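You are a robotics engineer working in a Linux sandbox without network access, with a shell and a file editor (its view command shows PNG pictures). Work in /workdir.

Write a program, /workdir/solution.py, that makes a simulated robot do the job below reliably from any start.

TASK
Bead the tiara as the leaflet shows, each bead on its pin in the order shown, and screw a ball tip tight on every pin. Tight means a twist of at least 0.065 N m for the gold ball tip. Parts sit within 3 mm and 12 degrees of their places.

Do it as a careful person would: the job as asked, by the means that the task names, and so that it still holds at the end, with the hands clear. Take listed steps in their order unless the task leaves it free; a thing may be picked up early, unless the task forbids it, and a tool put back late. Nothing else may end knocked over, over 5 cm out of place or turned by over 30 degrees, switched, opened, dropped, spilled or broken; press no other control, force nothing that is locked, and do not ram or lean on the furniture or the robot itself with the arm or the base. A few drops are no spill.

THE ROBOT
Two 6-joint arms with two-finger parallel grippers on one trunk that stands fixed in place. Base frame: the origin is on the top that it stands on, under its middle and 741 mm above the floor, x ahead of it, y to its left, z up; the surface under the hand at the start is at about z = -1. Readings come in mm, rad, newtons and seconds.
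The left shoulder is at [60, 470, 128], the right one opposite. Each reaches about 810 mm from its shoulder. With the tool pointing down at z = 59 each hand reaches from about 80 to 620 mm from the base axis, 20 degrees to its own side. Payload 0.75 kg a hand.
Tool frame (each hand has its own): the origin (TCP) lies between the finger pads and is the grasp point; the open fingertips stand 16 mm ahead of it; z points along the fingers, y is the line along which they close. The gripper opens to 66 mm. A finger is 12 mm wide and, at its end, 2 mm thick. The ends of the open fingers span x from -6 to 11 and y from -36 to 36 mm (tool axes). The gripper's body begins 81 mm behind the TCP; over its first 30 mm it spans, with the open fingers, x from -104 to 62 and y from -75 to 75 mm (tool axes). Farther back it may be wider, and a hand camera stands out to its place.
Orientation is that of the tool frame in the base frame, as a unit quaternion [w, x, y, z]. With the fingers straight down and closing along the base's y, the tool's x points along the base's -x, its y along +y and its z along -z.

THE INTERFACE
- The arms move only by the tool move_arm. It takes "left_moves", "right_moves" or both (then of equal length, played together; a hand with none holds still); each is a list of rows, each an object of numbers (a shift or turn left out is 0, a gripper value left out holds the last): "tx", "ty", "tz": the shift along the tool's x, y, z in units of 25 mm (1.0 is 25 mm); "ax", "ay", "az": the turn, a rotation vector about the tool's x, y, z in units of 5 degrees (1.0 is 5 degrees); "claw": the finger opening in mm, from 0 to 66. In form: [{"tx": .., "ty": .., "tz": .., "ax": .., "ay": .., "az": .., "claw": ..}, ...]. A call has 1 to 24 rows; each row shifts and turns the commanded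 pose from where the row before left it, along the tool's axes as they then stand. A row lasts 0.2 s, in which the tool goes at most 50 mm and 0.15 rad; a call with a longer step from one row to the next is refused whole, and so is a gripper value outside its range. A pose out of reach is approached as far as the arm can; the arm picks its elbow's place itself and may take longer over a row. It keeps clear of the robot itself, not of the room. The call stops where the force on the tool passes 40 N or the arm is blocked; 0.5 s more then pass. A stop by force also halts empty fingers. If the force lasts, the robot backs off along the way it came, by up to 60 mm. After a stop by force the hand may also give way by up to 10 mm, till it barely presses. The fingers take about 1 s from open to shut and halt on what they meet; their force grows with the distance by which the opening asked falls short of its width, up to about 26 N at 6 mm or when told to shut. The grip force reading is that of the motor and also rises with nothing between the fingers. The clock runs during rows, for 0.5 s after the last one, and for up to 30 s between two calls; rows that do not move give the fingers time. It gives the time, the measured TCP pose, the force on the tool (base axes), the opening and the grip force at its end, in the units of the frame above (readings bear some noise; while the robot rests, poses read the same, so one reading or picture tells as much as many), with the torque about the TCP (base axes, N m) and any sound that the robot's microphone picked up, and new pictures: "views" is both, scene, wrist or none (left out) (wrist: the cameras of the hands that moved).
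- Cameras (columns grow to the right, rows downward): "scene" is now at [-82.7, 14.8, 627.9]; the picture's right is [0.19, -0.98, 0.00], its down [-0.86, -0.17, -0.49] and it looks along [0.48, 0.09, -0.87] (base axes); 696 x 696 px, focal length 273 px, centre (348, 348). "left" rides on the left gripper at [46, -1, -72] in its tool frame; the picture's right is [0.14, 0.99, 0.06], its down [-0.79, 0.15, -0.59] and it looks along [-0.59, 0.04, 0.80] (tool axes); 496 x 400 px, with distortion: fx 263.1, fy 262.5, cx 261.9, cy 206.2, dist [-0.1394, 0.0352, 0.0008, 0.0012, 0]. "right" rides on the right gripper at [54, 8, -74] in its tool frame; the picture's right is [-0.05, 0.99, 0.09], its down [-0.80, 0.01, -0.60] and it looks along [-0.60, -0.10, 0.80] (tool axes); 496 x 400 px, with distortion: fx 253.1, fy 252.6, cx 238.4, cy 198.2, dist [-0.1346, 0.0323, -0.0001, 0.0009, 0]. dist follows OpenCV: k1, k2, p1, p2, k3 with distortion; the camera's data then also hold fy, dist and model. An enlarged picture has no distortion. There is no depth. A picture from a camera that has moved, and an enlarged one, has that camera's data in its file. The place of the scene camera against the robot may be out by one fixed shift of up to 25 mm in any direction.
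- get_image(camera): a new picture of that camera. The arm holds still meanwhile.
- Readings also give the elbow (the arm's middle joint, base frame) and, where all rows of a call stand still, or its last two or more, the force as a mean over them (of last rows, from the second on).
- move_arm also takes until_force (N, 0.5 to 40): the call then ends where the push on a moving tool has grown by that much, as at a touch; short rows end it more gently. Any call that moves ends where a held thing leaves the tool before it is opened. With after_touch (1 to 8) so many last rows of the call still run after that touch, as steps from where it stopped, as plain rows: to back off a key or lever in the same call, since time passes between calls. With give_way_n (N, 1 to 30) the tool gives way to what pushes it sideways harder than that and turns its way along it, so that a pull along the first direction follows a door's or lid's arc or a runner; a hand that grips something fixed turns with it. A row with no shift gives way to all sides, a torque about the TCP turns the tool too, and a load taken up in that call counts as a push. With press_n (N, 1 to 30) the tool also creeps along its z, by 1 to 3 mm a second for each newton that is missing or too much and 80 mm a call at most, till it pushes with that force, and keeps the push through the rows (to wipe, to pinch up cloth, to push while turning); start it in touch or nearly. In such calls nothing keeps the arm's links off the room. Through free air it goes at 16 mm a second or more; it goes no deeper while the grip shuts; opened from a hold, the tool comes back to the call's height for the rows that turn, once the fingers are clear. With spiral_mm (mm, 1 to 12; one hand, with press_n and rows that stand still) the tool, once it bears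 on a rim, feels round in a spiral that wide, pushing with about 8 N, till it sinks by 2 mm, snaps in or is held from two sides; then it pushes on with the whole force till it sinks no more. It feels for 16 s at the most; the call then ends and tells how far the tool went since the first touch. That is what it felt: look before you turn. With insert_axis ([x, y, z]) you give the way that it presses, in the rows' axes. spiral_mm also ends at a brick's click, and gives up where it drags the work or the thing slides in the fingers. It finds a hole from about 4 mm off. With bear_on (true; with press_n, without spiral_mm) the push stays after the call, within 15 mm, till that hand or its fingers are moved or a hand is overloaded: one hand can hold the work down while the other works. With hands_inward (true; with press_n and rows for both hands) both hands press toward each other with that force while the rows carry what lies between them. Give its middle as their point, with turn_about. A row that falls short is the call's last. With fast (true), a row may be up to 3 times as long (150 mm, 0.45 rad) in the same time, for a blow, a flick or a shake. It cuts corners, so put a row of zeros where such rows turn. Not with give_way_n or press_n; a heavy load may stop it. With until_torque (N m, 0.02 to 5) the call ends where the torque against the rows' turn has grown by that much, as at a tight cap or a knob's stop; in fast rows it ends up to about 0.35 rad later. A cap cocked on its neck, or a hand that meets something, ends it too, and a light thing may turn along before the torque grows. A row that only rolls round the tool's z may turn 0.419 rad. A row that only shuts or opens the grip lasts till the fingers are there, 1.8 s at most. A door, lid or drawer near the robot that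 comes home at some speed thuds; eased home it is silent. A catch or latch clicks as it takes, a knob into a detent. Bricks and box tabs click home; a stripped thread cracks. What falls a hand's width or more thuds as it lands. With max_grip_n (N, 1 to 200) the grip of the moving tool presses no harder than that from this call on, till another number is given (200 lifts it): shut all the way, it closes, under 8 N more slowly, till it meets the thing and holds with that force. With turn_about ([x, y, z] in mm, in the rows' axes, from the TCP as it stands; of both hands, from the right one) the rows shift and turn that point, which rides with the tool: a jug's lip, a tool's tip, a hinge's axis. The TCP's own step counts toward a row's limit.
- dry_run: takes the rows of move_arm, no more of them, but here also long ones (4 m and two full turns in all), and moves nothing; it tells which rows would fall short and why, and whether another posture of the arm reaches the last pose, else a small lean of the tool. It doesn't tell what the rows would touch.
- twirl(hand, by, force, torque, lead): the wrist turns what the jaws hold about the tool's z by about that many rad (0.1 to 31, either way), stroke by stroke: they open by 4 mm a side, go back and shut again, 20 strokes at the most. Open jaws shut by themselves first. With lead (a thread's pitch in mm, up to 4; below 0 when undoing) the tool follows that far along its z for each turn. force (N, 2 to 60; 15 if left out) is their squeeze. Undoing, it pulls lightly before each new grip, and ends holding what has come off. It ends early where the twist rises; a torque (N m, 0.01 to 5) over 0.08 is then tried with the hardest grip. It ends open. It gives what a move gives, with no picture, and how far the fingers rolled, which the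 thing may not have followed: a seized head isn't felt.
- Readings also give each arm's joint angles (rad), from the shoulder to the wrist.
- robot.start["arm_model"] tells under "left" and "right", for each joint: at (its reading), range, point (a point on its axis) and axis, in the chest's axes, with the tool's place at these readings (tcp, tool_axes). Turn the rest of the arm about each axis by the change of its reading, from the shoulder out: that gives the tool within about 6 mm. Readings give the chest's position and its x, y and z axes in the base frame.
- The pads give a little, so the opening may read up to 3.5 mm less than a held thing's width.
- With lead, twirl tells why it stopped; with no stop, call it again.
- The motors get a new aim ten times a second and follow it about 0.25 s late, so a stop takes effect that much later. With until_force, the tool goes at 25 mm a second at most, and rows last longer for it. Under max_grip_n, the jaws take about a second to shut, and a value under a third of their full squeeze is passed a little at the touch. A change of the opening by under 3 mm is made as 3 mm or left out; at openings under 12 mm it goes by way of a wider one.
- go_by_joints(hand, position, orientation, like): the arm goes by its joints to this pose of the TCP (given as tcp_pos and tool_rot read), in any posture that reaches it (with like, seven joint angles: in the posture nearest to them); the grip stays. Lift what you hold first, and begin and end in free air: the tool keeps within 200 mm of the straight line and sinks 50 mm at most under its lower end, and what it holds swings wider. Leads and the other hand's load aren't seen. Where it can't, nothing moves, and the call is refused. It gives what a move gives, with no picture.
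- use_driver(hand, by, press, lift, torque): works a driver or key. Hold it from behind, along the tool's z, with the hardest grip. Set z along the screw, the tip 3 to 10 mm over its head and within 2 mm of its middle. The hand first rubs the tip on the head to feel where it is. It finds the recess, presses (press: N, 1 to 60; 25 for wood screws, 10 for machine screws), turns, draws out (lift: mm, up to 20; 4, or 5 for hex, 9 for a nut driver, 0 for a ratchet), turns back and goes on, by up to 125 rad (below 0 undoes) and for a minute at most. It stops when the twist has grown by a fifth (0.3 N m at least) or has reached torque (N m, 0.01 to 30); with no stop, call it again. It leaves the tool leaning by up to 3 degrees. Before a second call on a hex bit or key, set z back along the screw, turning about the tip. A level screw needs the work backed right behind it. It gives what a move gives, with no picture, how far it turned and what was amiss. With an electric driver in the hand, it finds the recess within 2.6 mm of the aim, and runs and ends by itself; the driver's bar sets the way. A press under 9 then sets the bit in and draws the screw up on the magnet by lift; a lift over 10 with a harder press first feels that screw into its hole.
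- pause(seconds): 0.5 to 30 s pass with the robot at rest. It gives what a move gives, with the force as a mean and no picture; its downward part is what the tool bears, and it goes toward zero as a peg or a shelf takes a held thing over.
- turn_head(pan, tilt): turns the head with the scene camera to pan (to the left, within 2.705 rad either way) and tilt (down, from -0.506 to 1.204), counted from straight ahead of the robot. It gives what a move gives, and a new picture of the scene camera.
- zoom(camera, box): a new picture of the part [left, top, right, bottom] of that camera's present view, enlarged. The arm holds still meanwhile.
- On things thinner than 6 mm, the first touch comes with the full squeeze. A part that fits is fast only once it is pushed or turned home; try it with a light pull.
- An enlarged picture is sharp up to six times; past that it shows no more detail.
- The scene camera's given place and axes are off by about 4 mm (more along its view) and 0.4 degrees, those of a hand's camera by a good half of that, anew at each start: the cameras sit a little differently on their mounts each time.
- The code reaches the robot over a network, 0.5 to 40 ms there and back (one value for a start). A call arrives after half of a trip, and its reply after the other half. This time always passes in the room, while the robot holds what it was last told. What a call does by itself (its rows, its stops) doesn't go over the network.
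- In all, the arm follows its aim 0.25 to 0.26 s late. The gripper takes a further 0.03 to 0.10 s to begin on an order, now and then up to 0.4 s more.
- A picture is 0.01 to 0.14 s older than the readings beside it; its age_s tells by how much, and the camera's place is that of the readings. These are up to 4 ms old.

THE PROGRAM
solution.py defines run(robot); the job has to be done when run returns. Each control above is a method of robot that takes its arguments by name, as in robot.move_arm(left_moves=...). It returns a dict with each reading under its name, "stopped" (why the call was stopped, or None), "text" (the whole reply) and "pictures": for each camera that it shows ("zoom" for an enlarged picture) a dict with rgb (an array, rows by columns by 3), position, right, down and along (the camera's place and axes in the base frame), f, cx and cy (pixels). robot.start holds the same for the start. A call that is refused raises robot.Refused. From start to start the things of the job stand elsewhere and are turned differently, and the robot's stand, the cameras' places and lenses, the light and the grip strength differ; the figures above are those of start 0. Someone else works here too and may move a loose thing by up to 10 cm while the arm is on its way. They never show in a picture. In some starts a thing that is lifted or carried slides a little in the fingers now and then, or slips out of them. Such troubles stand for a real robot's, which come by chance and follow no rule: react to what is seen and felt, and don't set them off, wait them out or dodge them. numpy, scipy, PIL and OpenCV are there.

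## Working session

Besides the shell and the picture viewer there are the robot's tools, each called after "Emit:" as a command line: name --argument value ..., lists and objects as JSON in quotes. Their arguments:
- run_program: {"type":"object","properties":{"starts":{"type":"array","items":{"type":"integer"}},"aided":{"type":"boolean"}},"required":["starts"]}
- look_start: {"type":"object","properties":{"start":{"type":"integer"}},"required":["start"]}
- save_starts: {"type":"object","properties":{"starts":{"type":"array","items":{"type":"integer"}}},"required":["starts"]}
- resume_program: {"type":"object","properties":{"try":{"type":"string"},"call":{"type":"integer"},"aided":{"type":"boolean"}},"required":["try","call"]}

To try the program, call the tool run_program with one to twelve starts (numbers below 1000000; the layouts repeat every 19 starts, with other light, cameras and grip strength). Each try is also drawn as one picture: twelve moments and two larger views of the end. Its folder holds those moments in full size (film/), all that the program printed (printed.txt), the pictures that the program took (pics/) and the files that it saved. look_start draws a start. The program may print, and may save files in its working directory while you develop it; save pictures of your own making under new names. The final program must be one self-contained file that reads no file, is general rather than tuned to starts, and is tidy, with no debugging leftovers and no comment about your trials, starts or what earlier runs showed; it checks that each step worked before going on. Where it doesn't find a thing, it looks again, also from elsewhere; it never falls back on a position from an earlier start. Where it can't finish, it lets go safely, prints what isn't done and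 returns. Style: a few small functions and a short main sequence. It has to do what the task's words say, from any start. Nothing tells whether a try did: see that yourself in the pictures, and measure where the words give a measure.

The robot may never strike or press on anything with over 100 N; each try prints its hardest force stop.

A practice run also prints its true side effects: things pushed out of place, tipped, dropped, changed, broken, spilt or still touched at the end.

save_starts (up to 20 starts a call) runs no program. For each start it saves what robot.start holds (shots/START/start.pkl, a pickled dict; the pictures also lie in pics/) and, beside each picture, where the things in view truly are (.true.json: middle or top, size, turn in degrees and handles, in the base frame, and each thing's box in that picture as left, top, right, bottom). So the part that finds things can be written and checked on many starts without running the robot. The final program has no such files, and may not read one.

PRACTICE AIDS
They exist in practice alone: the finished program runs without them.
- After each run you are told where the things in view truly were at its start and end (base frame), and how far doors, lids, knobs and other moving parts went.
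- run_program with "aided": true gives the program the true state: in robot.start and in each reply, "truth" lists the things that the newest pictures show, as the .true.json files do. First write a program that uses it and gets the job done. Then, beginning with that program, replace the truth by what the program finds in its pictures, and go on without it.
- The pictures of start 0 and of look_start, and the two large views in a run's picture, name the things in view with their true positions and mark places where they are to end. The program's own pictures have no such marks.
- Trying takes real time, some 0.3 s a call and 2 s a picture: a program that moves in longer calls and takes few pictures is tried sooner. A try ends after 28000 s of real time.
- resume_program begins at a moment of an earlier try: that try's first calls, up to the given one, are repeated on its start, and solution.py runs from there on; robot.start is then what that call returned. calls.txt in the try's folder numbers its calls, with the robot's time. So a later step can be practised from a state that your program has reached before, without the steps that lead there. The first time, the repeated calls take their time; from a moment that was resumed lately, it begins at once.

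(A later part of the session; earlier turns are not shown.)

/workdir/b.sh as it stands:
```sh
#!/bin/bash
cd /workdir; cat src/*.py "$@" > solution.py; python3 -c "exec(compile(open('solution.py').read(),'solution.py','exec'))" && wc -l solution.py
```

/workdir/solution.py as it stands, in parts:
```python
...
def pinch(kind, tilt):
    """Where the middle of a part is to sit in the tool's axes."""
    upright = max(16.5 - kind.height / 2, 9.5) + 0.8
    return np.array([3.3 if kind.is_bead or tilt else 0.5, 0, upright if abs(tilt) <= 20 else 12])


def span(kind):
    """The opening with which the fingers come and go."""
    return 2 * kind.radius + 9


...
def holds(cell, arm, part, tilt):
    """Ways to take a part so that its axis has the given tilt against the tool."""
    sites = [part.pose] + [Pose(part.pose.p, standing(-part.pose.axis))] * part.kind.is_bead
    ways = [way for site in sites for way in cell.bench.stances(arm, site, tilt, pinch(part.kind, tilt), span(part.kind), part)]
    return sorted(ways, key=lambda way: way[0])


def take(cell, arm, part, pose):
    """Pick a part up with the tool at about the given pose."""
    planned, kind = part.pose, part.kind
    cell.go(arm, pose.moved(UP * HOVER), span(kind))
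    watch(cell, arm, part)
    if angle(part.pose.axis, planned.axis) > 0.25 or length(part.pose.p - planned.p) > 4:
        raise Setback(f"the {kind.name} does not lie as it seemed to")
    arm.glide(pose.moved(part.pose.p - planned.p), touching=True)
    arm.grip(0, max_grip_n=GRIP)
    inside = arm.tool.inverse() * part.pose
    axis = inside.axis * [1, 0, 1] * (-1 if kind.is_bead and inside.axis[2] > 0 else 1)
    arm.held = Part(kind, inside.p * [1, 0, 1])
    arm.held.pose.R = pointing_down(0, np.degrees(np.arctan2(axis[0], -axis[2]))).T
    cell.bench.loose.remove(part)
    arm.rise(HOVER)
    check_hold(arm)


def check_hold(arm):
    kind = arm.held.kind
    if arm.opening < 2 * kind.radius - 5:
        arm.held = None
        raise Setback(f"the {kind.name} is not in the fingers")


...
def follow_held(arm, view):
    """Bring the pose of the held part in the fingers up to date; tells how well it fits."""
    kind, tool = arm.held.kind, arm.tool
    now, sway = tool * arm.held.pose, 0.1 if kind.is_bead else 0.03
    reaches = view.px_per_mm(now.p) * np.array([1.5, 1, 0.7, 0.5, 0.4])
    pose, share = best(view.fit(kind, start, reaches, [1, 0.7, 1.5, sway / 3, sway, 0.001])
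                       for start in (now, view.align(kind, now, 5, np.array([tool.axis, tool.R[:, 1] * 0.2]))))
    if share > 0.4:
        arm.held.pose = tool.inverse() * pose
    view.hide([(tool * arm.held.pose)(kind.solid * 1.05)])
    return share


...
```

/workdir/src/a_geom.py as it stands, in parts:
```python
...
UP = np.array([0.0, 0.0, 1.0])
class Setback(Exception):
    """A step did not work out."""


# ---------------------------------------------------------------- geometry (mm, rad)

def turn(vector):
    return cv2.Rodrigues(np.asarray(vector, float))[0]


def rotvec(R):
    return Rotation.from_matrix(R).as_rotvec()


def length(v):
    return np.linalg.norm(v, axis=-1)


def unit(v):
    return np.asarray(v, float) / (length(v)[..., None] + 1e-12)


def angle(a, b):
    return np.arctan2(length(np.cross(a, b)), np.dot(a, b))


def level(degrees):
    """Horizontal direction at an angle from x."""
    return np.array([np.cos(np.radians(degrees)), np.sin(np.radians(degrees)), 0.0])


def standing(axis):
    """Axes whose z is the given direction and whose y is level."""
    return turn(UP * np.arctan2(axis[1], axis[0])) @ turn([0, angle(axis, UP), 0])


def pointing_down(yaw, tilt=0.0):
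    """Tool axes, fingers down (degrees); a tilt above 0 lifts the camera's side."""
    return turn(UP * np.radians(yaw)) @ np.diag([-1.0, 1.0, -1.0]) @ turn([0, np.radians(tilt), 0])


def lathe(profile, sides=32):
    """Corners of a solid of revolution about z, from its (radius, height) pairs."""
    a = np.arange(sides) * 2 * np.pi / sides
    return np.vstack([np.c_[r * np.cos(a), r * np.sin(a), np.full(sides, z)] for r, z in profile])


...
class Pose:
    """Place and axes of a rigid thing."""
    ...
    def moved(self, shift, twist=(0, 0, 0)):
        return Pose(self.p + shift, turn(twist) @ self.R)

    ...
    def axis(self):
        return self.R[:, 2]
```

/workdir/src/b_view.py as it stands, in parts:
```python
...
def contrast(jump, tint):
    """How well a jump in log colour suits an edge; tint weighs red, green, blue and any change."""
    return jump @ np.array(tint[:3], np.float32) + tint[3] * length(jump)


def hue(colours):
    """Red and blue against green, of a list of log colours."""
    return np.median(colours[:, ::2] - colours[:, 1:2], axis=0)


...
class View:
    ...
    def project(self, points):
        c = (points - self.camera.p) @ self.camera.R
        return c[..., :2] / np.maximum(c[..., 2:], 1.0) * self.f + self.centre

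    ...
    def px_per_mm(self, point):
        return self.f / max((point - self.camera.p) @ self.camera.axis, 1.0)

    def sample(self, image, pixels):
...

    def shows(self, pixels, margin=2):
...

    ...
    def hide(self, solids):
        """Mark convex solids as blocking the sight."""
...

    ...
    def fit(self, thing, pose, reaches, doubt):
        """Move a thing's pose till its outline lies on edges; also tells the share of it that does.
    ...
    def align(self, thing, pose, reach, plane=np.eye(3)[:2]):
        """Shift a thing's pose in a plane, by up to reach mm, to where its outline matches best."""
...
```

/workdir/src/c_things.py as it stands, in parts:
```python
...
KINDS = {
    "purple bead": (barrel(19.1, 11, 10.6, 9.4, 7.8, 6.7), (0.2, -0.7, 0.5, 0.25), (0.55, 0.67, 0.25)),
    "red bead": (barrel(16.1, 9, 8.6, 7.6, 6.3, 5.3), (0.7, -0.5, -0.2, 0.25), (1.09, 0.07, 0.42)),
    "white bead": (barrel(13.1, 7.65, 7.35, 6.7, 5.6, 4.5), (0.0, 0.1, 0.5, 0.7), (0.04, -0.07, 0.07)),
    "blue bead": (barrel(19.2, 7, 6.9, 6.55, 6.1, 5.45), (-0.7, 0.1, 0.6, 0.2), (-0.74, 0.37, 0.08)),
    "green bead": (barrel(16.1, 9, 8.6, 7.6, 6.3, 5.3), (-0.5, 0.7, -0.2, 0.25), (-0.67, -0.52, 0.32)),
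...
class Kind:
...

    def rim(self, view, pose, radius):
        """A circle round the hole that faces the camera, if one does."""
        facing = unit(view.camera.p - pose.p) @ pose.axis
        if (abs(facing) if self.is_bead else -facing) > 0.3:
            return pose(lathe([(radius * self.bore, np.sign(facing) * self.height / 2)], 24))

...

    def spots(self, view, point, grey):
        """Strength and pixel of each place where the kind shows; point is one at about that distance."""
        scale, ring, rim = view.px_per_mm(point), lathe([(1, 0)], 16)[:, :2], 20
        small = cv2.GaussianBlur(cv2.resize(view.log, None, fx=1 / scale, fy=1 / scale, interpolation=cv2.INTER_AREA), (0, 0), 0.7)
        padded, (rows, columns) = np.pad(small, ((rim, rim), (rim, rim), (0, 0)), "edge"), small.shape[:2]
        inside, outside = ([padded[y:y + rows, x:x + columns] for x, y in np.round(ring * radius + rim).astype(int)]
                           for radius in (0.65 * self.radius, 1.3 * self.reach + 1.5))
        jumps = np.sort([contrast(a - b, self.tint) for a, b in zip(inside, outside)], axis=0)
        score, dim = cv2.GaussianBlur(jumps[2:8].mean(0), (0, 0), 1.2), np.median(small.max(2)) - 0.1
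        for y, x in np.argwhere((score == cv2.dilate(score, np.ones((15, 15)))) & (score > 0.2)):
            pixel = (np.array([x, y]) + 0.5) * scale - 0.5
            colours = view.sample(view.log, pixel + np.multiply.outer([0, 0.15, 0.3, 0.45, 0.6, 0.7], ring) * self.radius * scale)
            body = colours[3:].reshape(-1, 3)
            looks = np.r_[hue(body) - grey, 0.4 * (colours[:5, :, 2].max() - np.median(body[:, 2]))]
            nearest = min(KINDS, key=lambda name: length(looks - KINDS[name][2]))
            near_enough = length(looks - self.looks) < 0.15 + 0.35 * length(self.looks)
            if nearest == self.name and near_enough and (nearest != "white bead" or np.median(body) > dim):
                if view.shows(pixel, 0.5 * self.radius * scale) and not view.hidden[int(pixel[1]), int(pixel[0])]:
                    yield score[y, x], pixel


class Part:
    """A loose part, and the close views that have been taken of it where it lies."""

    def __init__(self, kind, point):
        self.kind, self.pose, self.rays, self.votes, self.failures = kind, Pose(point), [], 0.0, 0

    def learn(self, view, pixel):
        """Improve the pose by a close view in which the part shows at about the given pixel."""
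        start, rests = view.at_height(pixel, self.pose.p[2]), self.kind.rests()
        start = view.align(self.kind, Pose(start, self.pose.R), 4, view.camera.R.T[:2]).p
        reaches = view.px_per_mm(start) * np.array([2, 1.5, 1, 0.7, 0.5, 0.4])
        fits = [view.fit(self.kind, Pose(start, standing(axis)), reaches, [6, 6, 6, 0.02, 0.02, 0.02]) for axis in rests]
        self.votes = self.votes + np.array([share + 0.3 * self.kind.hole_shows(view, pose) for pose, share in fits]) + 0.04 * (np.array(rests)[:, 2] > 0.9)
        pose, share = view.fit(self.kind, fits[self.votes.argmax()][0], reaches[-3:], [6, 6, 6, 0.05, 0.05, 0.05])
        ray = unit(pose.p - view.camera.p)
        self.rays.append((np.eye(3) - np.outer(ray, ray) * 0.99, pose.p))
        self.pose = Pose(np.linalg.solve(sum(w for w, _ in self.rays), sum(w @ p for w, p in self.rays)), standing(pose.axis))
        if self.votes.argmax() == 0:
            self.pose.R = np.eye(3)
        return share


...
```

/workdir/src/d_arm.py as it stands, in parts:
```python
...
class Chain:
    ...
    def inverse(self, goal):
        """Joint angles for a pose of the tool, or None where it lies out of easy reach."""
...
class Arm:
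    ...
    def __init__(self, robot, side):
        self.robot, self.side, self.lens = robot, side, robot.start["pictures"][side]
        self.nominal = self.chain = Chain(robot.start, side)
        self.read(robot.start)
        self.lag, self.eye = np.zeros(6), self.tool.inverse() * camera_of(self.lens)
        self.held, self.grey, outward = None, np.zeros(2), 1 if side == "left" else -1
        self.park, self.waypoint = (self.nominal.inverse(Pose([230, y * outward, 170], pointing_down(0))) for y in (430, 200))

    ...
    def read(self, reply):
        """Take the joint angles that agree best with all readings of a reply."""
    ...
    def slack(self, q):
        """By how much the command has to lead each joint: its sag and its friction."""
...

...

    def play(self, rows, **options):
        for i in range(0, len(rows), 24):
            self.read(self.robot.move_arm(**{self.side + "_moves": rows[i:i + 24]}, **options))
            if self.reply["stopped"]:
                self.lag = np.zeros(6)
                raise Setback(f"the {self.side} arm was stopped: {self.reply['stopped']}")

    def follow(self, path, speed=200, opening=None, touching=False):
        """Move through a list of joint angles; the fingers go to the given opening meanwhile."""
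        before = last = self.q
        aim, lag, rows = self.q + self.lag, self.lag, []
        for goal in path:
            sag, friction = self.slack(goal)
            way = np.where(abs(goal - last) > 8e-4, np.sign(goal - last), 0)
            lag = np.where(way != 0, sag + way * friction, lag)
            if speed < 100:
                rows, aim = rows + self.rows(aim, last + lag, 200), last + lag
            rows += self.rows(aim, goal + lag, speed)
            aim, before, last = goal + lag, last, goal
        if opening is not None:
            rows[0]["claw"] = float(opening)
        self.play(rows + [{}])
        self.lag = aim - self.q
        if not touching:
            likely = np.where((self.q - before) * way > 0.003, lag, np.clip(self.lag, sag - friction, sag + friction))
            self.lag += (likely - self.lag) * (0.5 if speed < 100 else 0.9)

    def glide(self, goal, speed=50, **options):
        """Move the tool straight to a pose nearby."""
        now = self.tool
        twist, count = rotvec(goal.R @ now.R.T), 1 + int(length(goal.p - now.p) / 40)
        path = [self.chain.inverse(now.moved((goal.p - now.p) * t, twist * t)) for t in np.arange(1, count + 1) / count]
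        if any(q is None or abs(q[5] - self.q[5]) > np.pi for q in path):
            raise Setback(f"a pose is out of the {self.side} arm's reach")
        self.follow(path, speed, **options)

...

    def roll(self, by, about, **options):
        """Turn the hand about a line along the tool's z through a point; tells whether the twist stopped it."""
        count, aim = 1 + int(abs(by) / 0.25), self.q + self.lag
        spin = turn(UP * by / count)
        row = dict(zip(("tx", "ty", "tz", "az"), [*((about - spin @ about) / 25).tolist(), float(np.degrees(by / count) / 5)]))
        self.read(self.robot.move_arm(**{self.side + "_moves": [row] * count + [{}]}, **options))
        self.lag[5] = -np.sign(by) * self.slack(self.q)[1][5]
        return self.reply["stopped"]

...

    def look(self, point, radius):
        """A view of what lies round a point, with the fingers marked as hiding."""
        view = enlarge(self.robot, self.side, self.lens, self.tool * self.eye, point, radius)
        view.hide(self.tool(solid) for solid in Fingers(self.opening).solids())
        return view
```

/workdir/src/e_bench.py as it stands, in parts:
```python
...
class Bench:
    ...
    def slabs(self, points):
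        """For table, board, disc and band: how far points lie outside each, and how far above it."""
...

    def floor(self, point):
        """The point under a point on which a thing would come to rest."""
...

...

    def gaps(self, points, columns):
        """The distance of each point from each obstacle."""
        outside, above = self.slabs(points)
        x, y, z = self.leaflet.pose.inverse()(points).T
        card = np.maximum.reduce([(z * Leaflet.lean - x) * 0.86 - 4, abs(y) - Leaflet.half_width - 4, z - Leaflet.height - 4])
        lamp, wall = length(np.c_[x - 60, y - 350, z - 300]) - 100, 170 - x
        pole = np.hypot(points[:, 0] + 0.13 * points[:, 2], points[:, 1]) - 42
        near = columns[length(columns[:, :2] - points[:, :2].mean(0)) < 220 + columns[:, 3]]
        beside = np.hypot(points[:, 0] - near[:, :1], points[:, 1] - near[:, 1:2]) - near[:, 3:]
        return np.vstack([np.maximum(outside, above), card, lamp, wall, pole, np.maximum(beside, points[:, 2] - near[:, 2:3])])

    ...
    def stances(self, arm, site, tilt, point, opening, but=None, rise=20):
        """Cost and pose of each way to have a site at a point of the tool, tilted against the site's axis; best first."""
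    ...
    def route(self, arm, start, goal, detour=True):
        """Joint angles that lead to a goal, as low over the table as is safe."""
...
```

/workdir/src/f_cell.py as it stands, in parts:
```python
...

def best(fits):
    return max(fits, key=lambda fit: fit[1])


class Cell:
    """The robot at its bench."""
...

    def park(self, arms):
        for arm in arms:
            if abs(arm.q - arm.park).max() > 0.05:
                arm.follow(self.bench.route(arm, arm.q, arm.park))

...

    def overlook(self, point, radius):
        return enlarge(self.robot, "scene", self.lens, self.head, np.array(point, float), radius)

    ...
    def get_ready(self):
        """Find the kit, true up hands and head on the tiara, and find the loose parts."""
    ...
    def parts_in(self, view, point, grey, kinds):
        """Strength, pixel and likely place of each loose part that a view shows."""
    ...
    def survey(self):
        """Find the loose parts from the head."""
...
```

View /workdir/pics/a.png

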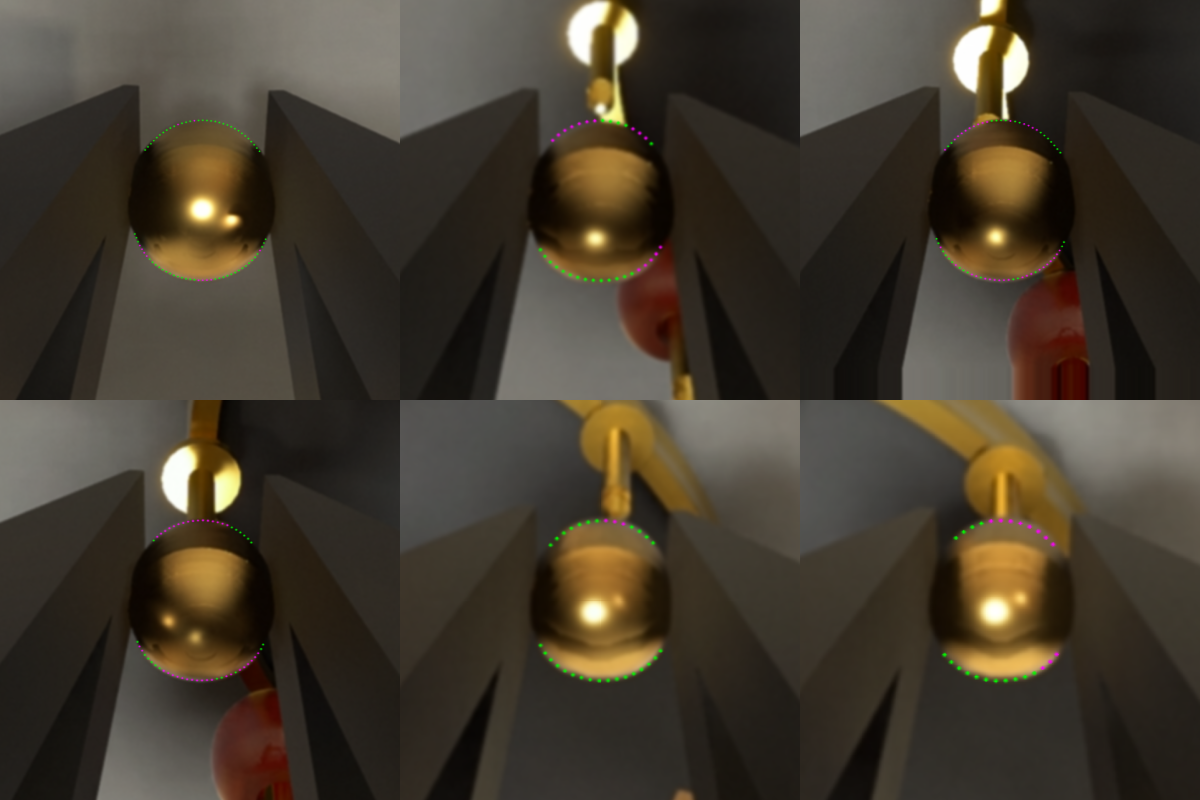

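```bash
cd /workdir && mkdir -p old/src3 && cp src/*.py old/src3/ && python3 - <<'E'
import re
def sub(f,a,b):
    s=open(f).read(); assert s.count(a)==1,(f,a,s.count(a)); open(f,'w').write(s.replace(a,b))
def between(f,a,b,new):
    s=open(f).read(); i=s.index(a); j=s.index(b,i) if b else len(s); open(f,'w').write(s[:i]+new+s[j:])
f='src/d_arm.py'
sub(f,"self.lag, self.eye = np.zeros(6), self.tool","self.aim, self.eye = self.q, self.tool")
between(f,"    def play(self","    def glide(",'''    def play(self, rows, **options):
        """Run rows; tells whether a twist that was asked for ended them."""
        for i in range(0, len(rows), 24):
            self.read(self.robot.move_arm(**{self.side + "_moves": rows[i:i + 24]}, **options))
            if self.reply["stopped"]:
                self.aim = self.q
                if "torque grew" not in self.reply["stopped"]:
                    raise Setback(f"the {self.side} arm was {self.reply['stopped']}")
                return True
        return False

    def follow(self, path, speed=200, opening=None, touching=False):
        """Move through a list of joint angles; the fingers go to the given opening meanwhile."""
        before = last = self.q
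        lag, rows = self.aim - self.q, []
        for goal in path:
            sag, friction = self.slack(goal)
            way = np.where(abs(goal - last) > 8e-4, np.sign(goal - last), 0)
            lag = np.where(way != 0, sag + way * friction, lag)
            for aim, pace in [(last + lag, 200)] * (speed < 100) + [(goal + lag, speed)]:
                rows, self.aim = rows + self.rows(self.aim, aim, pace), aim
            before, last = last, goal
        if opening is not None:
            rows[0]["claw"] = float(opening)
        self.play(rows + [{}])
        if not touching:
            likely = np.where((self.q - before) * way > 0.003, lag, np.clip(self.aim - self.q, sag - friction, sag + friction))
            self.aim = self.aim + (self.q + likely - self.aim) * (0.5 if speed < 100 else 0.9)

''')
between(f,"    def roll(self","    def look(",'''    def roll(self, by, **options):
        """Turn the hand about the tool's z; tells whether the twist stopped it."""
        count, self.aim = 1 + int(abs(by) / 0.25), self.aim - np.eye(6)[5] * by
        return self.play([{"az": float(np.degrees(by / count) / 5)}] * count + [{}], **options)

    def grip(self, opening):
        self.play([{"claw": float(opening)}, {}])

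''')
f='src/c_things.py'
between(f,"    def spots(self","class Part:",'''    def colour_shows(self, view, pixel, scale, grey):
        """Whether hue and shine round a pixel are those of this kind; scale is in px per mm."""
        rings = np.multiply.outer([0, 0.15, 0.3, 0.45, 0.6, 0.7], lathe([(1, 0)], 16)[:, :2])
        colours = view.sample(view.log, pixel + rings * self.radius * scale)
        body = colours[3:].reshape(-1, 3)
        looks = np.r_[hue(body) - grey, 0.4 * (colours[:5, :, 2].max() - np.median(body[:, 2]))]
        nearest = min(KINDS, key=lambda name: length(looks - KINDS[name][2]))
        bright = self.name != "white bead" or np.median(body) > np.median(view.log[::8, ::8].max(2)) - 0.1
        return nearest == self.name and bright and length(looks - self.looks) < 0.15 + 0.35 * length(self.looks)

    def spots(self, view, point, grey):
        """Strength and pixel of each place where the kind shows; point is one at about that distance."""
        scale, ring, rim = view.px_per_mm(point), lathe([(1, 0)], 16)[:, :2], 20
        small = cv2.GaussianBlur(cv2.resize(view.log, None, fx=1 / scale, fy=1 / scale, interpolation=cv2.INTER_AREA), (0, 0), 0.7)
        padded, (rows, columns) = np.pad(small, ((rim, rim), (rim, rim), (0, 0)), "edge"), small.shape[:2]
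        inside, outside = ([padded[y:y + rows, x:x + columns] for x, y in np.round(ring * radius + rim).astype(int)]
                           for radius in (0.65 * self.radius, 1.3 * self.reach + 1.5))
        jumps = np.sort([contrast(a - b, self.tint) for a, b in zip(inside, outside)], axis=0)
        score = cv2.GaussianBlur(jumps[2:8].mean(0), (0, 0), 1.2)
        for y, x in np.argwhere((score == cv2.dilate(score, np.ones((15, 15)))) & (score > 0.2)):
            pixel = (np.array([x, y]) + 0.5) * scale - 0.5
            in_sight = view.shows(pixel, 0.5 * self.radius * scale) and not view.hidden[int(pixel[1]), int(pixel[0])]
            if in_sight and self.colour_shows(view, pixel, scale, grey):
                yield score[y, x], pixel


''')
sub(f,"self.kind, self.pose, self.rays, self.votes, self.failures = kind, Pose(point), [], 0.0, 0","self.kind, self.pose, self.rays, self.votes = kind, Pose(point), [], 0.0")
sub(f,"""        self.rays.append((np.eye(3) - np.outer(ray, ray) * 0.99, pose.p))
""","""        self.rays.append(((np.eye(3) - np.outer(ray, ray) * 0.99) * 2 ** len(self.rays), pose.p))
""")
sub(f,"""    def rim(self, view""","""    def depth(self, axis):
        \"\"\"How far it reaches below its middle when its axis points that way.\"\"\"
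        return -(self.solid @ standing(axis)[2]).min()

    def rim(self, view""")
f='src/f_cell.py'
between(f,"    def park(self","    def overlook(",'''    def travel(self, arm, goal, opening=None):
        """Take an arm through free air to the given joint angles."""
        for _ in range(2):
            arm.follow(self.bench.route(arm, arm.q, goal), opening=opening)
            if abs(arm.q - goal).max() < 0.06:
                return
        raise Setback(f"the {arm.side} arm falls short of its goal")

    def park(self, arms):
        for arm in arms:
            if abs(arm.q - arm.park).max() > 0.06:
                self.travel(arm, arm.park)

    def go(self, arm, pose, opening=None):
        """Take a tool to a pose in free air, with the other arm out of the way."""
        goal = arm.chain.inverse(pose)
        if goal is None:
            raise Setback(f"a pose is out of the {arm.side} arm's reach")
        self.park(other for other in self.arms if other is not arm)
        self.travel(arm, goal, opening)

''')
f='src/e_bench.py'
sub(f,"    def gaps(self",'''    def clearings(self, arms, but):
        """Level spots, clear of other things, that both hands can reach; the roomiest first."""
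        columns, found = self.columns(but), []
        for point in product(range(110, 420, 20), range(-120, 121, 20), [0]):
            spot = self.floor(np.array(point, float))
            ground = [self.floor(spot + 14 * level(a))[2] for a in range(0, 360, 45)]
            room = min((length(columns[:, :2] - spot[:2]) - columns[:, 3]).min(), self.gaps(spot[None] + UP * 20, columns)[4, 0] - 70)
            reached = all(length(spot + UP * 240 - arm.chain.shoulder) < 585 for arm in arms)
            if reached and room > 22 and np.ptp(ground) < 1 and self.slabs(spot)[0][3] > 14:
                found.append((min(room, 45) + 0.5 * spot[2] - 0.05 * length(spot - self.tiara.pose.p), spot))
        return [spot for _, spot in sorted(found, key=lambda item: -item[0])]

    def gaps(self''')
E
cat > src/g_pick.py <<'E'


# ---------------------------------------------------------------- picking up and setting down

HOVER = 22
LEANS = {0: 8, 8: 10, 16: 13, 90: 30}  # how a part may lean as it is set down (degrees), and the cost of doing so


def pinch(kind, tilt):
    """Where the middle of a part is to sit in the tool's axes."""
    upright = max(16.5 - kind.height / 2, 8.5) + 0.8
    return np.array([3.3 if kind.is_bead or tilt else 0.5, 0, upright if abs(tilt) <= 20 else 11.5])


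def span(kind):
    """The opening with which the fingers come and go."""
    return 2 * kind.radius + 9


def tilt_of(axis):
    """The tilt in degrees that a tool needs to have an axis, given in its own axes, upright."""
    return np.degrees(np.arctan2(axis[0], -axis[2]))


def watch(cell, arm, part):
    """Take a close view of a loose part and learn from it; tells whether it is there."""
    view = arm.look(part.pose.p, 30)
    seen = [(length(other.pose.p - part.pose.p), pixel) for _, pixel, other in cell.parts_in(view, part.pose.p, arm.grey, [part.kind])]
    off, pixel = min(seen, key=lambda item: item[0], default=(np.inf, None))
    return off < 25 and part.learn(view, pixel) > 0.3


def lookouts(cell, point, gap):
    """The handier arm that can look at a point from a gap beyond its fingers, with cost and pose of each way to do it."""
    for arm in sorted(cell.arms, key=lambda arm: length(arm.chain.shoulder - point) - 60 * (abs(arm.q - arm.park).max() > 0.06)):
        ways = [(cost + abs(tilt + 15) / 15, pose) for tilt in (-30, -15, 0, 38)
                for cost, pose in cell.bench.stances(arm, Pose(point), tilt, np.array([3.3, 0, gap]), 45, rise=0)]
        if ways:
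            return arm, sorted(ways, key=first)
    return None, []


def inspect(cell, part):
    """Look at a part from two sides; tells whether it is there."""
    part.rays, part.votes, rays = [], 0.0, []
    arm, ways = lookouts(cell, part.pose.p, 65)

    def ray(pose):
        return unit(part.pose.p - pose(arm.eye.p))

    while ways and len(part.rays) < 2 and len(rays) < 2 + len(part.rays):
        _, pose = min(ways, key=lambda way: way[0] + sum(15 * max(0.8 - angle(ray(way[1]), other), 0) for other in rays))
        cell.go(arm, pose, 45)
        rays.append(ray(pose))
        if not watch(cell, arm, part) and len(part.rays) > len(rays) - 1:
            part.rays.pop()
    return len(part.rays) == 2


def suspects(cell, kind, near):
    """Parts of a kind: those known, then those that the head sees anew, then those that the hands' cameras find."""
    for again in (False, True):
        if again:
            cell.survey()
        yield from sorted((part for part in cell.bench.loose if part.kind is kind), key=lambda part: length(part.pose.p - near))
    for point in sorted(product(range(50, 540, 120), range(-420, 421, 120), [0]), key=lambda point: length(point - cell.tiara.pose.p)):
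        point = cell.bench.floor(np.array(point, float))
        arm, ways = lookouts(cell, point, 150)
        for _, pose in ways[:1]:
            cell.go(arm, pose, 66)
            for _, _, part in list(cell.parts_in(arm.look(point, 105), point, arm.grey, [kind])):
                cell.bench.loose.append(part)
                yield part


def locate(cell, kind, near):
    """A loose part of a kind, with its pose known from close by."""
    for part in suspects(cell, kind, near):
        if inspect(cell, part):
            return part
        cell.bench.loose.remove(part)
    raise Setback(f"no {kind.name} is found")


def holds(cell, arm, part, tilt):
    """Ways to take a part so that its axis has the given tilt against the tool."""
    sites = [part.pose] + [Pose(part.pose.p, standing(-part.pose.axis))] * part.kind.is_bead
    ways = [way for site in sites for way in cell.bench.stances(arm, site, tilt, pinch(part.kind, tilt), span(part.kind), part, HOVER)]
    return sorted(ways, key=first)


def take(cell, arm, part, pose):
    """Pick a part up with the tool at about the given pose."""
    planned, kind = part.pose, part.kind
    cell.go(arm, pose.moved(UP * HOVER), span(kind))
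    if not watch(cell, arm, part) or angle(part.pose.axis, planned.axis) > 0.3 or length(part.pose.p - planned.p) > 4:
        raise Setback(f"the {kind.name} does not lie as it seemed to")
    pose = pose.moved(part.pose.p - planned.p)
    arm.glide(pose.moved(UP * 9))
    arm.glide(pose, touching=True)
    arm.grip(0)
    inside = arm.tool.inverse() * part.pose
    arm.held = Part(kind, inside.p * [1, 0, 1])
    arm.held.pose.R = pointing_down(0, tilt_of(inside.axis * (-1 if kind.is_bead and inside.axis[2] > 0 else 1))).T
    cell.bench.loose.remove(part)
    arm.rise(HOVER)
    check_hold(arm)


def check_hold(arm):
    kind = arm.held.kind
    if arm.opening < 2 * kind.radius - 5:
        arm.held = None
        raise Setback(f"the {kind.name} is not in the fingers")


def follow_held(arm, view):
    """Bring the pose of the held part in the fingers up to date; tells how well it fits."""
    check_hold(arm)
    kind, tool = arm.held.kind, arm.tool
    now, sway = tool * arm.held.pose, 0.06 if kind.is_bead else 0.001
    reaches = view.px_per_mm(now.p) * np.array([1.5, 1, 0.7, 0.5, 0.4])
    pose, share = best(view.fit(kind, start, reaches, [1, 0.7, 1.5, sway, sway, 0.001])
                       for start in (now, view.align(kind, now, 5, np.array([UP, tool.R[:, 1] * 0.2]))))
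    if share > 0.35:
        arm.held.pose = tool.inverse() * pose
    view.hide([(tool * arm.held.pose)(kind.solid * 1.05)])
    return share


def placing(cell, arm, kind, tilt, point, lean, spots):
    """A pose of the tool that has a part, held with a tilt at a point, leaning so on one of the spots; or None."""
    middle = UP * kind.depth(turn([np.radians(lean), 0, 0]) @ UP)
    for spot in spots:
        for _, pose in cell.bench.stances(arm, Pose(spot + middle), tilt - np.sign(tilt) * lean, point, span(kind), rise=HOVER):
            return pose


def set_down(cell, arm):
    """Set the held part down where both hands can reach it, upright if that can be done."""
    part, spots = arm.held, cell.bench.clearings(cell.arms, None)
    poses = (placing(cell, arm, part.kind, tilt_of(part.pose.axis), part.pose.p, lean, spots) for lean in LEANS)
    pose = next(filter(None, poses), None)
    if pose is None:
        raise Setback(f"there is no place to set the {part.kind.name} down")
    cell.go(arm, pose.moved(UP * HOVER))
    follow_held(arm, arm.look(arm.tool(part.pose.p), 25))
    rest = pose * part.pose
    pose = pose.moved(cell.bench.floor(rest.p) + UP * part.kind.depth(rest.axis) - rest.p)
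    arm.glide(pose.moved(UP * 7))
    arm.glide(pose, touching=True)
    arm.grip(span(part.kind))
    arm.held, part.pose = None, Pose(arm.tool(part.pose.p))
    cell.bench.loose.append(part)
    arm.rise(HOVER)
    return part
E
cat > src/h_mount.py <<'E'


# ---------------------------------------------------------------- threading and screwing

SCREW_GRIP = np.array([0.7, 0, 8.5])
TWIST = 0.085
STANDOFF = 16


def follow_tiara(cell, view):
    """Bring the tiara's pose up to date by a close view; tells how well it fits."""
    tiara, scale = cell.tiara, view.px_per_mm(cell.tiara.pose.p + UP * 30)
    now = Pose([*tiara.pose.p[:2], cell.bench.board.p[2]], turn(UP * rotvec(tiara.pose.R)[2]))
    pose, share = best(view.fit(tiara, start, scale * np.array([2, 1.5, 1, 0.7, 0.6]), [3, 3, 0.4, 0.002, 0.002, 0.03])
                       for start in (now, view.align(tiara, now, 8)))
    if share > 0.3:
        tiara.pose = pose
    return share


def strokes(cell, arm, pin, seat, kind):
    """Each clear screwing stroke round a pin, as its cost, the tool's axes at its start and its angle; best first."""
    ways = cell.bench.stances(arm, Pose(seat), 0, SCREW_GRIP - UP, span(kind), pin, STANDOFF + 6)
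    ways = sorted(((-arm.chain.inverse(pose)[5], cost, pose) for cost, pose in ways), key=first)
    return sorted(((0.2 * max(cost for _, cost, _ in ways[i:j + 1]) - min(end[0] - start[0], 4.5) + 0.01 * (j - i), start[2].R, end[0] - start[0])
                   for i, start in enumerate(ways) for j, end in enumerate(ways)
                   if j > i + 1 and end[0] - start[0] < (j - i + 0.5) * np.radians(15)), key=first)


def mounting(cell, arm, pin, kind, tilt, point):
    """The axes with which a tool can put a part, held with a tilt at a point, on a pin; or None."""
    seat = cell.tiara.seat(pin, len(pin.stack), kind)
    if not kind.is_bead:
        return next((R for _, R, _ in strokes(cell, arm, pin, seat, kind)), None) if abs(tilt) < 5 else None
    rise = cell.tiara.end(pin)[2] + kind.height / 2 + STANDOFF + 3 - seat[2]
    return next((pose.R for _, pose in cell.bench.stances(arm, Pose(seat), tilt, point, span(kind), pin, rise)), None)


def plan(cell, part, pin):
    """Arm and pose for taking a part, and whether it can then go straight to its pin."""
    kind, spots, options = part.kind, cell.bench.clearings(cell.arms, part), []
    for arm, tilt in product(cell.arms, range(-90, 91, 6) if kind.is_bead else range(-138, 139, 6)):
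        for cost, pose in holds(cell, arm, part, tilt)[:1]:
            options += [(cost + abs(tilt) / 15 + extra, arm, pose, tilt, lean) for lean, extra in [(None, 0), *LEANS.items()]]
    for _, arm, pose, tilt, lean in sorted(options, key=first):
        grasp = kind, tilt, pinch(kind, tilt)
        if (mounting(cell, arm, pin, *grasp) if lean is None else placing(cell, arm, *grasp, lean, spots)) is not None:
            return arm, pose, lean is None
    raise Setback(f"no hand can take the {kind.name}")


def fetch(cell, kind, pin):
    """Get a part into a hand that can put it on a pin, setting it upright or handing it over on the way if need be."""
    near = cell.tiara.pose(pin.foot * [1, 8, 0])
    for _ in range(4):
        part = locate(cell, kind, near)
        arm, pose, direct = plan(cell, part, pin)
        take(cell, arm, part, pose)
        if direct:
            return arm
        near = set_down(cell, arm).pose.p
    raise Setback(f"the {kind.name} cannot be brought to the {pin.name} pin")


def engagement(cell, arm, pin):
    """How far a pin's end has gone into the held part."""
    return cell.tiara.end(pin)[2] + arm.held.kind.height / 2 - arm.tool(arm.held.pose.p)[2]


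def enter(cell, arm, pin, nudge):
    """From above a pin, lower the held part onto its end by sight; gives the tool's pose for the moment they meet."""
    tiara, held = cell.tiara, arm.held
    view = arm.look(tiara.end(pin) + UP * 6, 45)
    follow_held(arm, view)
    if follow_tiara(cell, view) <= 0.3:
        raise Setback("the tiara is not where it was")
    R = turn(np.cross(arm.tool.R @ held.pose.axis, UP)) @ arm.tool.R
    meeting = Pose(tiara.end(pin) + UP * held.kind.height / 2 + nudge * unit(np.cross(R[:, 1], UP)) - R @ held.pose.p, R)
    for height in (9, 5.5, 3.5, 2):
        arm.glide(meeting.moved(UP * height))
    arm.glide(meeting.moved(UP * -5.5), touching=True)
    return meeting


def slide_home(cell, arm, pin, meeting):
    """Lower a bead down its pin; tells whether it went all the way."""
    kind = arm.held.kind
    way = cell.tiara.end(pin)[2] + kind.height / 2 - cell.tiara.seat(pin, len(pin.stack), kind)[2] - 1.5
    for asked, further in ((5.5, 10), (10, way)):
        if engagement(cell, arm, pin) < asked - 3.5:
            return False
        arm.glide(meeting.moved(UP * -further), touching=True)
    return engagement(cell, arm, pin) > way - 6


def start_thread(cell, arm, pin, meeting):
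    """Give a ball tip its first turn, if it is seen to sit on the pin's end; tells whether it does."""
    kind, seat = arm.held.kind, cell.tiara.seat(pin, len(pin.stack), arm.held.kind)
    follow_held(arm, arm.look(seat, 25))
    if length(arm.tool(arm.held.pose.p) - seat) > 2.2:
        return False
    arc = strokes(cell, arm, pin, seat, kind)[0][2]
    arm.roll(min(arc, 2.6), until_torque=TWIST)
    arm.grip(span(kind))
    arm.roll(-min(arc, 2.6))
    return True


def mount(cell, arm, pin):
    """Put the held part on a pin and let it go."""
    held, kind = arm.held, arm.held.kind
    R = mounting(cell, arm, pin, kind, tilt_of(held.pose.axis), held.pose.p)
    if R is None:
        raise Setback(f"the {kind.name} is held badly for the {pin.name} pin")
    cell.go(arm, Pose(cell.tiara.end(pin) + UP * (kind.height / 2 + STANDOFF) - R @ held.pose.p, R))
    for nudge in (0, 0, 1.2, -1.2, 2.4, -2.4):
        meeting = enter(cell, arm, pin, nudge)
        if (slide_home if kind.is_bead else start_thread)(cell, arm, pin, meeting):
            arm.grip(span(kind))
            arm.held = None
            pin.stack.append(kind)
            return
        arm.glide(meeting.moved(UP * (STANDOFF - 2)))
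    raise Setback(f"the {kind.name} does not go onto the {pin.name} pin")


def sight_top(cell, arm, pin):
    """Where the uppermost part on a pin is seen to be, or None if it is not there."""
    kind, seat = pin.stack[-1], cell.tiara.seat(pin, len(pin.stack) - 1)
    view = arm.look(seat, 22)
    scale = view.px_per_mm(seat)
    pose, share = best(view.fit(kind, start, scale * np.array([2, 1.5, 1, 0.7, 0.5, 0.4]), [3, 3, 0.1, 0.01, 0.01, 0.01])
                       for start in (Pose(seat), view.align(kind, Pose(seat), 5)))
    if share > 0.3 and kind.colour_shows(view, view.project(pose.p), scale, arm.grey):
        return pose.p


def is_on(cell, pin):
    """Whether the uppermost part that is thought to be on a pin is seen there from one of two sides."""
    seat = cell.tiara.seat(pin, len(pin.stack) - 1)
    arm, ways = lookouts(cell, seat, 70)
    for turned in range(2):
        before = arm.tool.R[:, 0]
        cell.go(arm, min(ways, key=lambda way: way[0] + 3 * turned * way[1].R[:, 0] @ before)[1], 45)
        if sight_top(cell, arm, pin) is not None:
            return True
    return False


def straddle(cell, arm, pin, R):
    """Centre the open fingers on the ball tip of a pin."""
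    tiara, place = cell.tiara, len(pin.stack) - 1
    seen = sight_top(cell, arm, pin)
    if seen is None:
        raise Setback(f"the ball tip is not seen on the {pin.name} pin")
    tiara.pose = tiara.pose.moved((seen - tiara.seat(pin, place)) * [1, 1, 0])
    goal = Pose(tiara.seat(pin, place) - UP * 0.6 - R @ SCREW_GRIP, R)
    for _ in range(3):
        if length((goal.p - arm.tool.p) @ R / [1.0, 1.5, 1.8]) > 1 or angle(R[:, 0], arm.tool.R[:, 0]) > 0.1:
            arm.glide(goal)


def tighten(cell, pin):
    """Screw the ball tip of a pin down, stroke by stroke, till it has withstood the twist twice."""
    kind, seat = pin.stack[-1], cell.tiara.seat(pin, len(pin.stack) - 1)
    ways = [(cost + length(arm.tool.p - seat), arm, R, arc) for arm in cell.arms for cost, R, arc in strokes(cell, arm, pin, seat, kind)[:1]]
    if not ways:
        raise Setback(f"no hand can turn the ball tip of the {pin.name} pin")
    (_, arm, R, arc), turned, stops = min(ways, key=first), 0.0, 0
    if length(arm.tool.p - seat) > 18:
        cell.go(arm, Pose(seat + UP * HOVER - R @ SCREW_GRIP, R), span(kind))
        straddle(cell, arm, pin, R)
    while turned < 12 * np.pi:
        straddle(cell, arm, pin, R)
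        arm.grip(0)
        before = arm.q[5]
        stops = (stops + 1) * arm.roll(arc, until_torque=TWIST)
        gripped, stroke = abs(arm.opening - 2 * kind.radius + 1) < 2.5, before - arm.q[5]
        arm.grip(span(kind))
        if stops > 1 and stroke < 0.5 and gripped:
            return
        arm.roll(-stroke)
        turned += max(stroke, 1)
    raise Setback(f"the ball tip of the {pin.name} pin does not get tight")


def withdraw(cell, arm):
    """Lift a hand straight up till it is clear of the floor and of any pin under it."""
    at = arm.tool.p
    tops = [end[2] + 30 for end in map(cell.tiara.end, cell.tiara.pins) if length((end - at)[:2]) < 25]
    height = max([cell.bench.floor(at)[2] + 35, *tops]) - at[2]
    if height > 3:
        arm.rise(height)
E
cat > src/i_main.py <<'E'


# ---------------------------------------------------------------- the job

STEPS = [("centre", "purple bead"), ("left outer", "blue bead"), ("left inner", "red bead"), ("right inner", "red bead"), ("right outer", "blue bead"),
         ("right inner", "white bead"), ("centre", "white bead"), ("left inner", "white bead"), ("centre", "red bead"), ("centre", "blue bead"),
         ("left inner", "ball tip"), ("right inner", "ball tip"), ("right outer", "ball tip"), ("left outer", "ball tip"), ("centre", "ball tip")]


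def let_go(cell):
    """Get both hands empty and clear of the work."""
    for arm in cell.arms:
        if arm.held and arm.opening < 2 * arm.held.kind.radius - 5:
            arm.held = None
        if not arm.held and arm.opening < 20:
            arm.grip(23)
        withdraw(cell, arm)
        if arm.held:
            set_down(cell, arm)
    cell.park(cell.arms)


def put_on(cell, pin, kind):
    """One attempt to get a part onto a pin."""
    arm = fetch(cell, kind, pin)
    mount(cell, arm, pin)
    if kind.is_bead:
        seen = sight_top(cell, arm, pin)
        withdraw(cell, arm)
        if seen is None:
            raise Setback(f"the {kind.name} is not seen on the {pin.name} pin")


def do_step(cell, pin, kind):
    """Put a part on a pin, and tighten it if it is a ball tip; after a setback, look afresh and try again."""
    below = list(pin.stack)
    for attempt in range(8):
        try:
            if attempt:
                let_go(cell)
                pin.stack = below + [kind]
                cell.survey()
            if not attempt or not is_on(cell, pin):
                pin.stack = list(below)
                put_on(cell, pin, kind)
            if not kind.is_bead:
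                tighten(cell, pin)
                for arm in cell.arms:
                    withdraw(cell, arm)
            return
        except Setback as setback:
            print(f"{kind.name} for the {pin.name} pin: {setback}")
    raise Setback("it was tried too often")


def run(robot):
    cell, left = Cell(robot), list(STEPS)
    try:
        cell.get_ready()
        while left:
            name, kind = left[0]
            do_step(cell, next(pin for pin in cell.tiara.pins if pin.name == name), cell.kinds[kind])
            left.pop(0)
    except (Setback, robot.Refused) as setback:
        print(f"Stopped: {setback}")
    try:
        let_go(cell)
    except (Setback, robot.Refused) as setback:
        print(f"The hands are not put away: {setback}")
    print("Not done: " + ", ".join(f"{kind} on the {name} pin" for name, kind in left) if left else "The tiara is finished.")
E
python3 - <<'E'
f='/workdir/src/f_cell.py'; s=open(f).read()
s=s.replace('''def best(fits):
    return max(fits, key=lambda fit: fit[1])


''','')
open(f,'w').write(s)
f='/workdir/src/a_geom.py'; s=open(f).read()
s=s.replace('''    """A step did not work out."""
''','''    """A step did not work out."""


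def first(option):
    """Sort key of options that begin with their cost."""
    return option[0]


def best(fits):
    """The one of some (pose, share) fits with the greatest share."""
    return max(fits, key=lambda fit: fit[1])
''')
open(f,'w').write(s)
E
./b.sh; sed -n 80,400p truths.txt | grep -v " 0 \[" | head -90
```

```text
1266 solution.py
--- 5 16
   long blue bead [211.0, -92.0, 13.0] [15.0, 15.0, 20.0] 152.0 90 [6.0, 21.0] 
   long blue bead [341.0, -82.0, 13.0] [15.0, 15.0, 20.0] -126.0 90 [6.0, 21.0] 
   long blue bead [375.0, 241.0, 13.0] [15.0, 15.0, 20.0] 135.0 90 [6.0, 21.0] 
   white bead [170.0, 36.0, 1.0] [16.0, 16.0, 14.0] -155.0 180 [-6.0, 8.0] 
--- 6 16
   large purple bead [163.0, 71.0, 4.0] [22.0, 22.0, 20.0] -83.0 111 [-13.0, 21.0] 
   long blue bead [220.0, -92.0, 12.0] [14.0, 14.0, 20.0] 163.0 90 [5.0, 19.0] 
   long blue bead [317.0, 255.0, 12.0] [14.0, 14.0, 20.0] -157.0 90 [5.0, 19.0] 
   long blue bead [438.0, -56.0, 12.0] [14.0, 14.0, 20.0] 148.0 90 [5.0, 19.0] 
--- 7 16
   long blue bead [123.0, -19.0, 7.0] [13.0, 13.0, 18.0] -68.0 90 [1.0, 14.0] 
   long blue bead [285.0, 245.0, 7.0] [13.0, 13.0, 18.0] -31.0 90 [1.0, 14.0] 
   long blue bead [335.0, 134.0, -3.0] [13.0, 13.0, 18.0] 68.0 90 [-12.0, 5.0] 
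--- 8 16
   long blue bead [156.0, -104.0, 4.0] [14.0, 14.0, 19.0] 8.0 90 [-5.0, 13.0] 
   long blue bead [203.0, 80.0, 16.0] [14.0, 14.0, 19.0] 135.0 90 [9.0, 22.0] 
   long blue bead [230.0, -3.0, 16.0] [14.0, 14.0, 19.0] -139.0 90 [9.0, 22.0] 
--- 9 16
   long blue bead [144.0, -167.0, 12.0] [14.0, 14.0, 20.0] 173.0 90 [5.0, 19.0] 
   long blue bead [336.0, -307.0, 12.0] [14.0, 14.0, 20.0] 124.0 90 [5.0, 19.0] 
   long blue bead [395.0, 81.0, 12.0] [14.0, 14.0, 20.0] -154.0 90 [5.0, 19.0] 
--- 10 16
   long blue bead [251.0, 100.0, 7.0] [13.0, 13.0, 18.0] -5.0 90 [1.0, 14.0] 
   long blue bead [353.0, -133.0, 7.0] [13.0, 13.0, 18.0] 160.0 90 [1.0, 14.0] 
   long blue bead [381.0, 213.0, 7.0] [13.0, 13.0, 18.0] -41.0 90 [1.0, 14.0] 
--- 11 16
   long blue bead [100.0, 140.0, 3.0] [14.0, 14.0, 19.0] -172.0 90 [-3.0, 10.0] 
   long blue bead [117.0, -96.0, 3.0] [14.0, 14.0, 19.0] -50.0 90 [-3.0, 10.0] 
   long blue bead [157.0, 66.0, 14.0] [14.0, 14.0, 19.0] -68.0 90 [7.0, 21.0] 
   red bead [110.0, 123.0, 5.0] [18.0, 18.0, 16.0] 111.0 110 [-9.0, 18.0] 
--- 12 16
   gold ball tip [129.0, -74.0, -1.0] [13.0, 13.0, 14.0] -114.0 84 [-10.0, 8.0] 
   long blue bead [34.0, -120.0, -1.0] [13.0, 13.0, 18.0] -156.0 90 [-7.0, 6.0] 
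   long blue bead [195.0, -141.0, 9.0] [13.0, 13.0, 18.0] -115.0 90 [3.0, 16.0] 
   long blue bead [363.0, 277.0, 9.0] [13.0, 13.0, 18.0] 7.0 90 [3.0, 16.0] 
--- 13 16
   gold ball tip [45.0, 289.0, -1.0] [14.0, 14.0, 15.0] -103.0 84 [-11.0, 8.0] 
   gold ball tip [336.0, 366.0, -1.0] [14.0, 14.0, 15.0] -90.0 84 [-11.0, 8.0] 
   long blue bead [47.0, 240.0, -1.0] [14.0, 14.0, 19.0] -134.0 90 [-8.0, 6.0] 
   long blue bead [129.0, 29.0, 10.0] [14.0, 14.0, 19.0] 52.0 90 [3.0, 17.0] 
   long blue bead [219.0, 403.0, -2.0] [14.0, 14.0, 19.0] 46.0 90 [-11.0, 7.0] 
--- 14 16
   gold ball tip [427.0, 168.0, -3.0] [15.0, 15.0, 16.0] 86.0 84 [-13.0, 8.0] 
   long blue bead [166.0, -49.0, 9.0] [15.0, 15.0, 20.0] 121.0 90 [2.0, 17.0] 
   long blue bead [259.0, 18.0, 9.0] [15.0, 15.0, 20.0] -117.0 90 [2.0, 17.0] 
   long blue bead [304.0, 46.0, 9.0] [15.0, 15.0, 20.0] -90.0 90 [2.0, 17.0] 
--- 15 16
   long blue bead [146.0, 132.0, -2.0] [14.0, 14.0, 20.0] 16.0 90 [-11.0, 7.0] 
   long blue bead [152.0, 102.0, -2.0] [14.0, 14.0, 20.0] -140.0 90 [-9.0, 5.0] 
   long blue bead [231.0, 89.0, 10.0] [14.0, 14.0, 20.0] 13.0 90 [3.0, 17.0] 
   white bead [173.0, -118.0, -2.0] [16.0, 16.0, 13.0] 65.0 90 [-12.0, 9.0] 
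--- 16 16
   long blue bead [206.0, -116.0, 15.0] [13.0, 13.0, 18.0] 106.0 90 [9.0, 22.0] 
   long blue bead [400.0, 215.0, 15.0] [13.0, 13.0, 18.0] -175.0 90 [9.0, 22.0] 
   long blue bead [404.0, -93.0, 15.0] [13.0, 13.0, 18.0] -177.0 90 [9.0, 22.0] 
--- 17 16
   long blue bead [240.0, -38.0, 15.0] [15.0, 15.0, 21.0] -141.0 90 [7.0, 22.0] 
   long blue bead [368.0, 196.0, 15.0] [15.0, 15.0, 21.0] 122.0 90 [7.0, 22.0] 
   long blue bead [405.0, -101.0, 15.0] [15.0, 15.0, 21.0] -168.0 90 [7.0, 22.0] 
--- 18 16
   gold ball tip [58.0, 88.0, -1.0] [13.0, 13.0, 15.0] 88.0 83 [-11.0, 8.0] 
   long blue bead [148.0, 244.0, 9.0] [13.0, 13.0, 18.0] -47.0 90 [3.0, 16.0] 
   long blue bead [172.0, 376.0, -1.0] [13.0, 13.0, 18.0] -180.0 90 [-8.0, 6.0] 
   long blue bead [245.0, 276.0, 9.0] [13.0, 13.0, 18.0] -131.0 90 [3.0, 16.0] 
```

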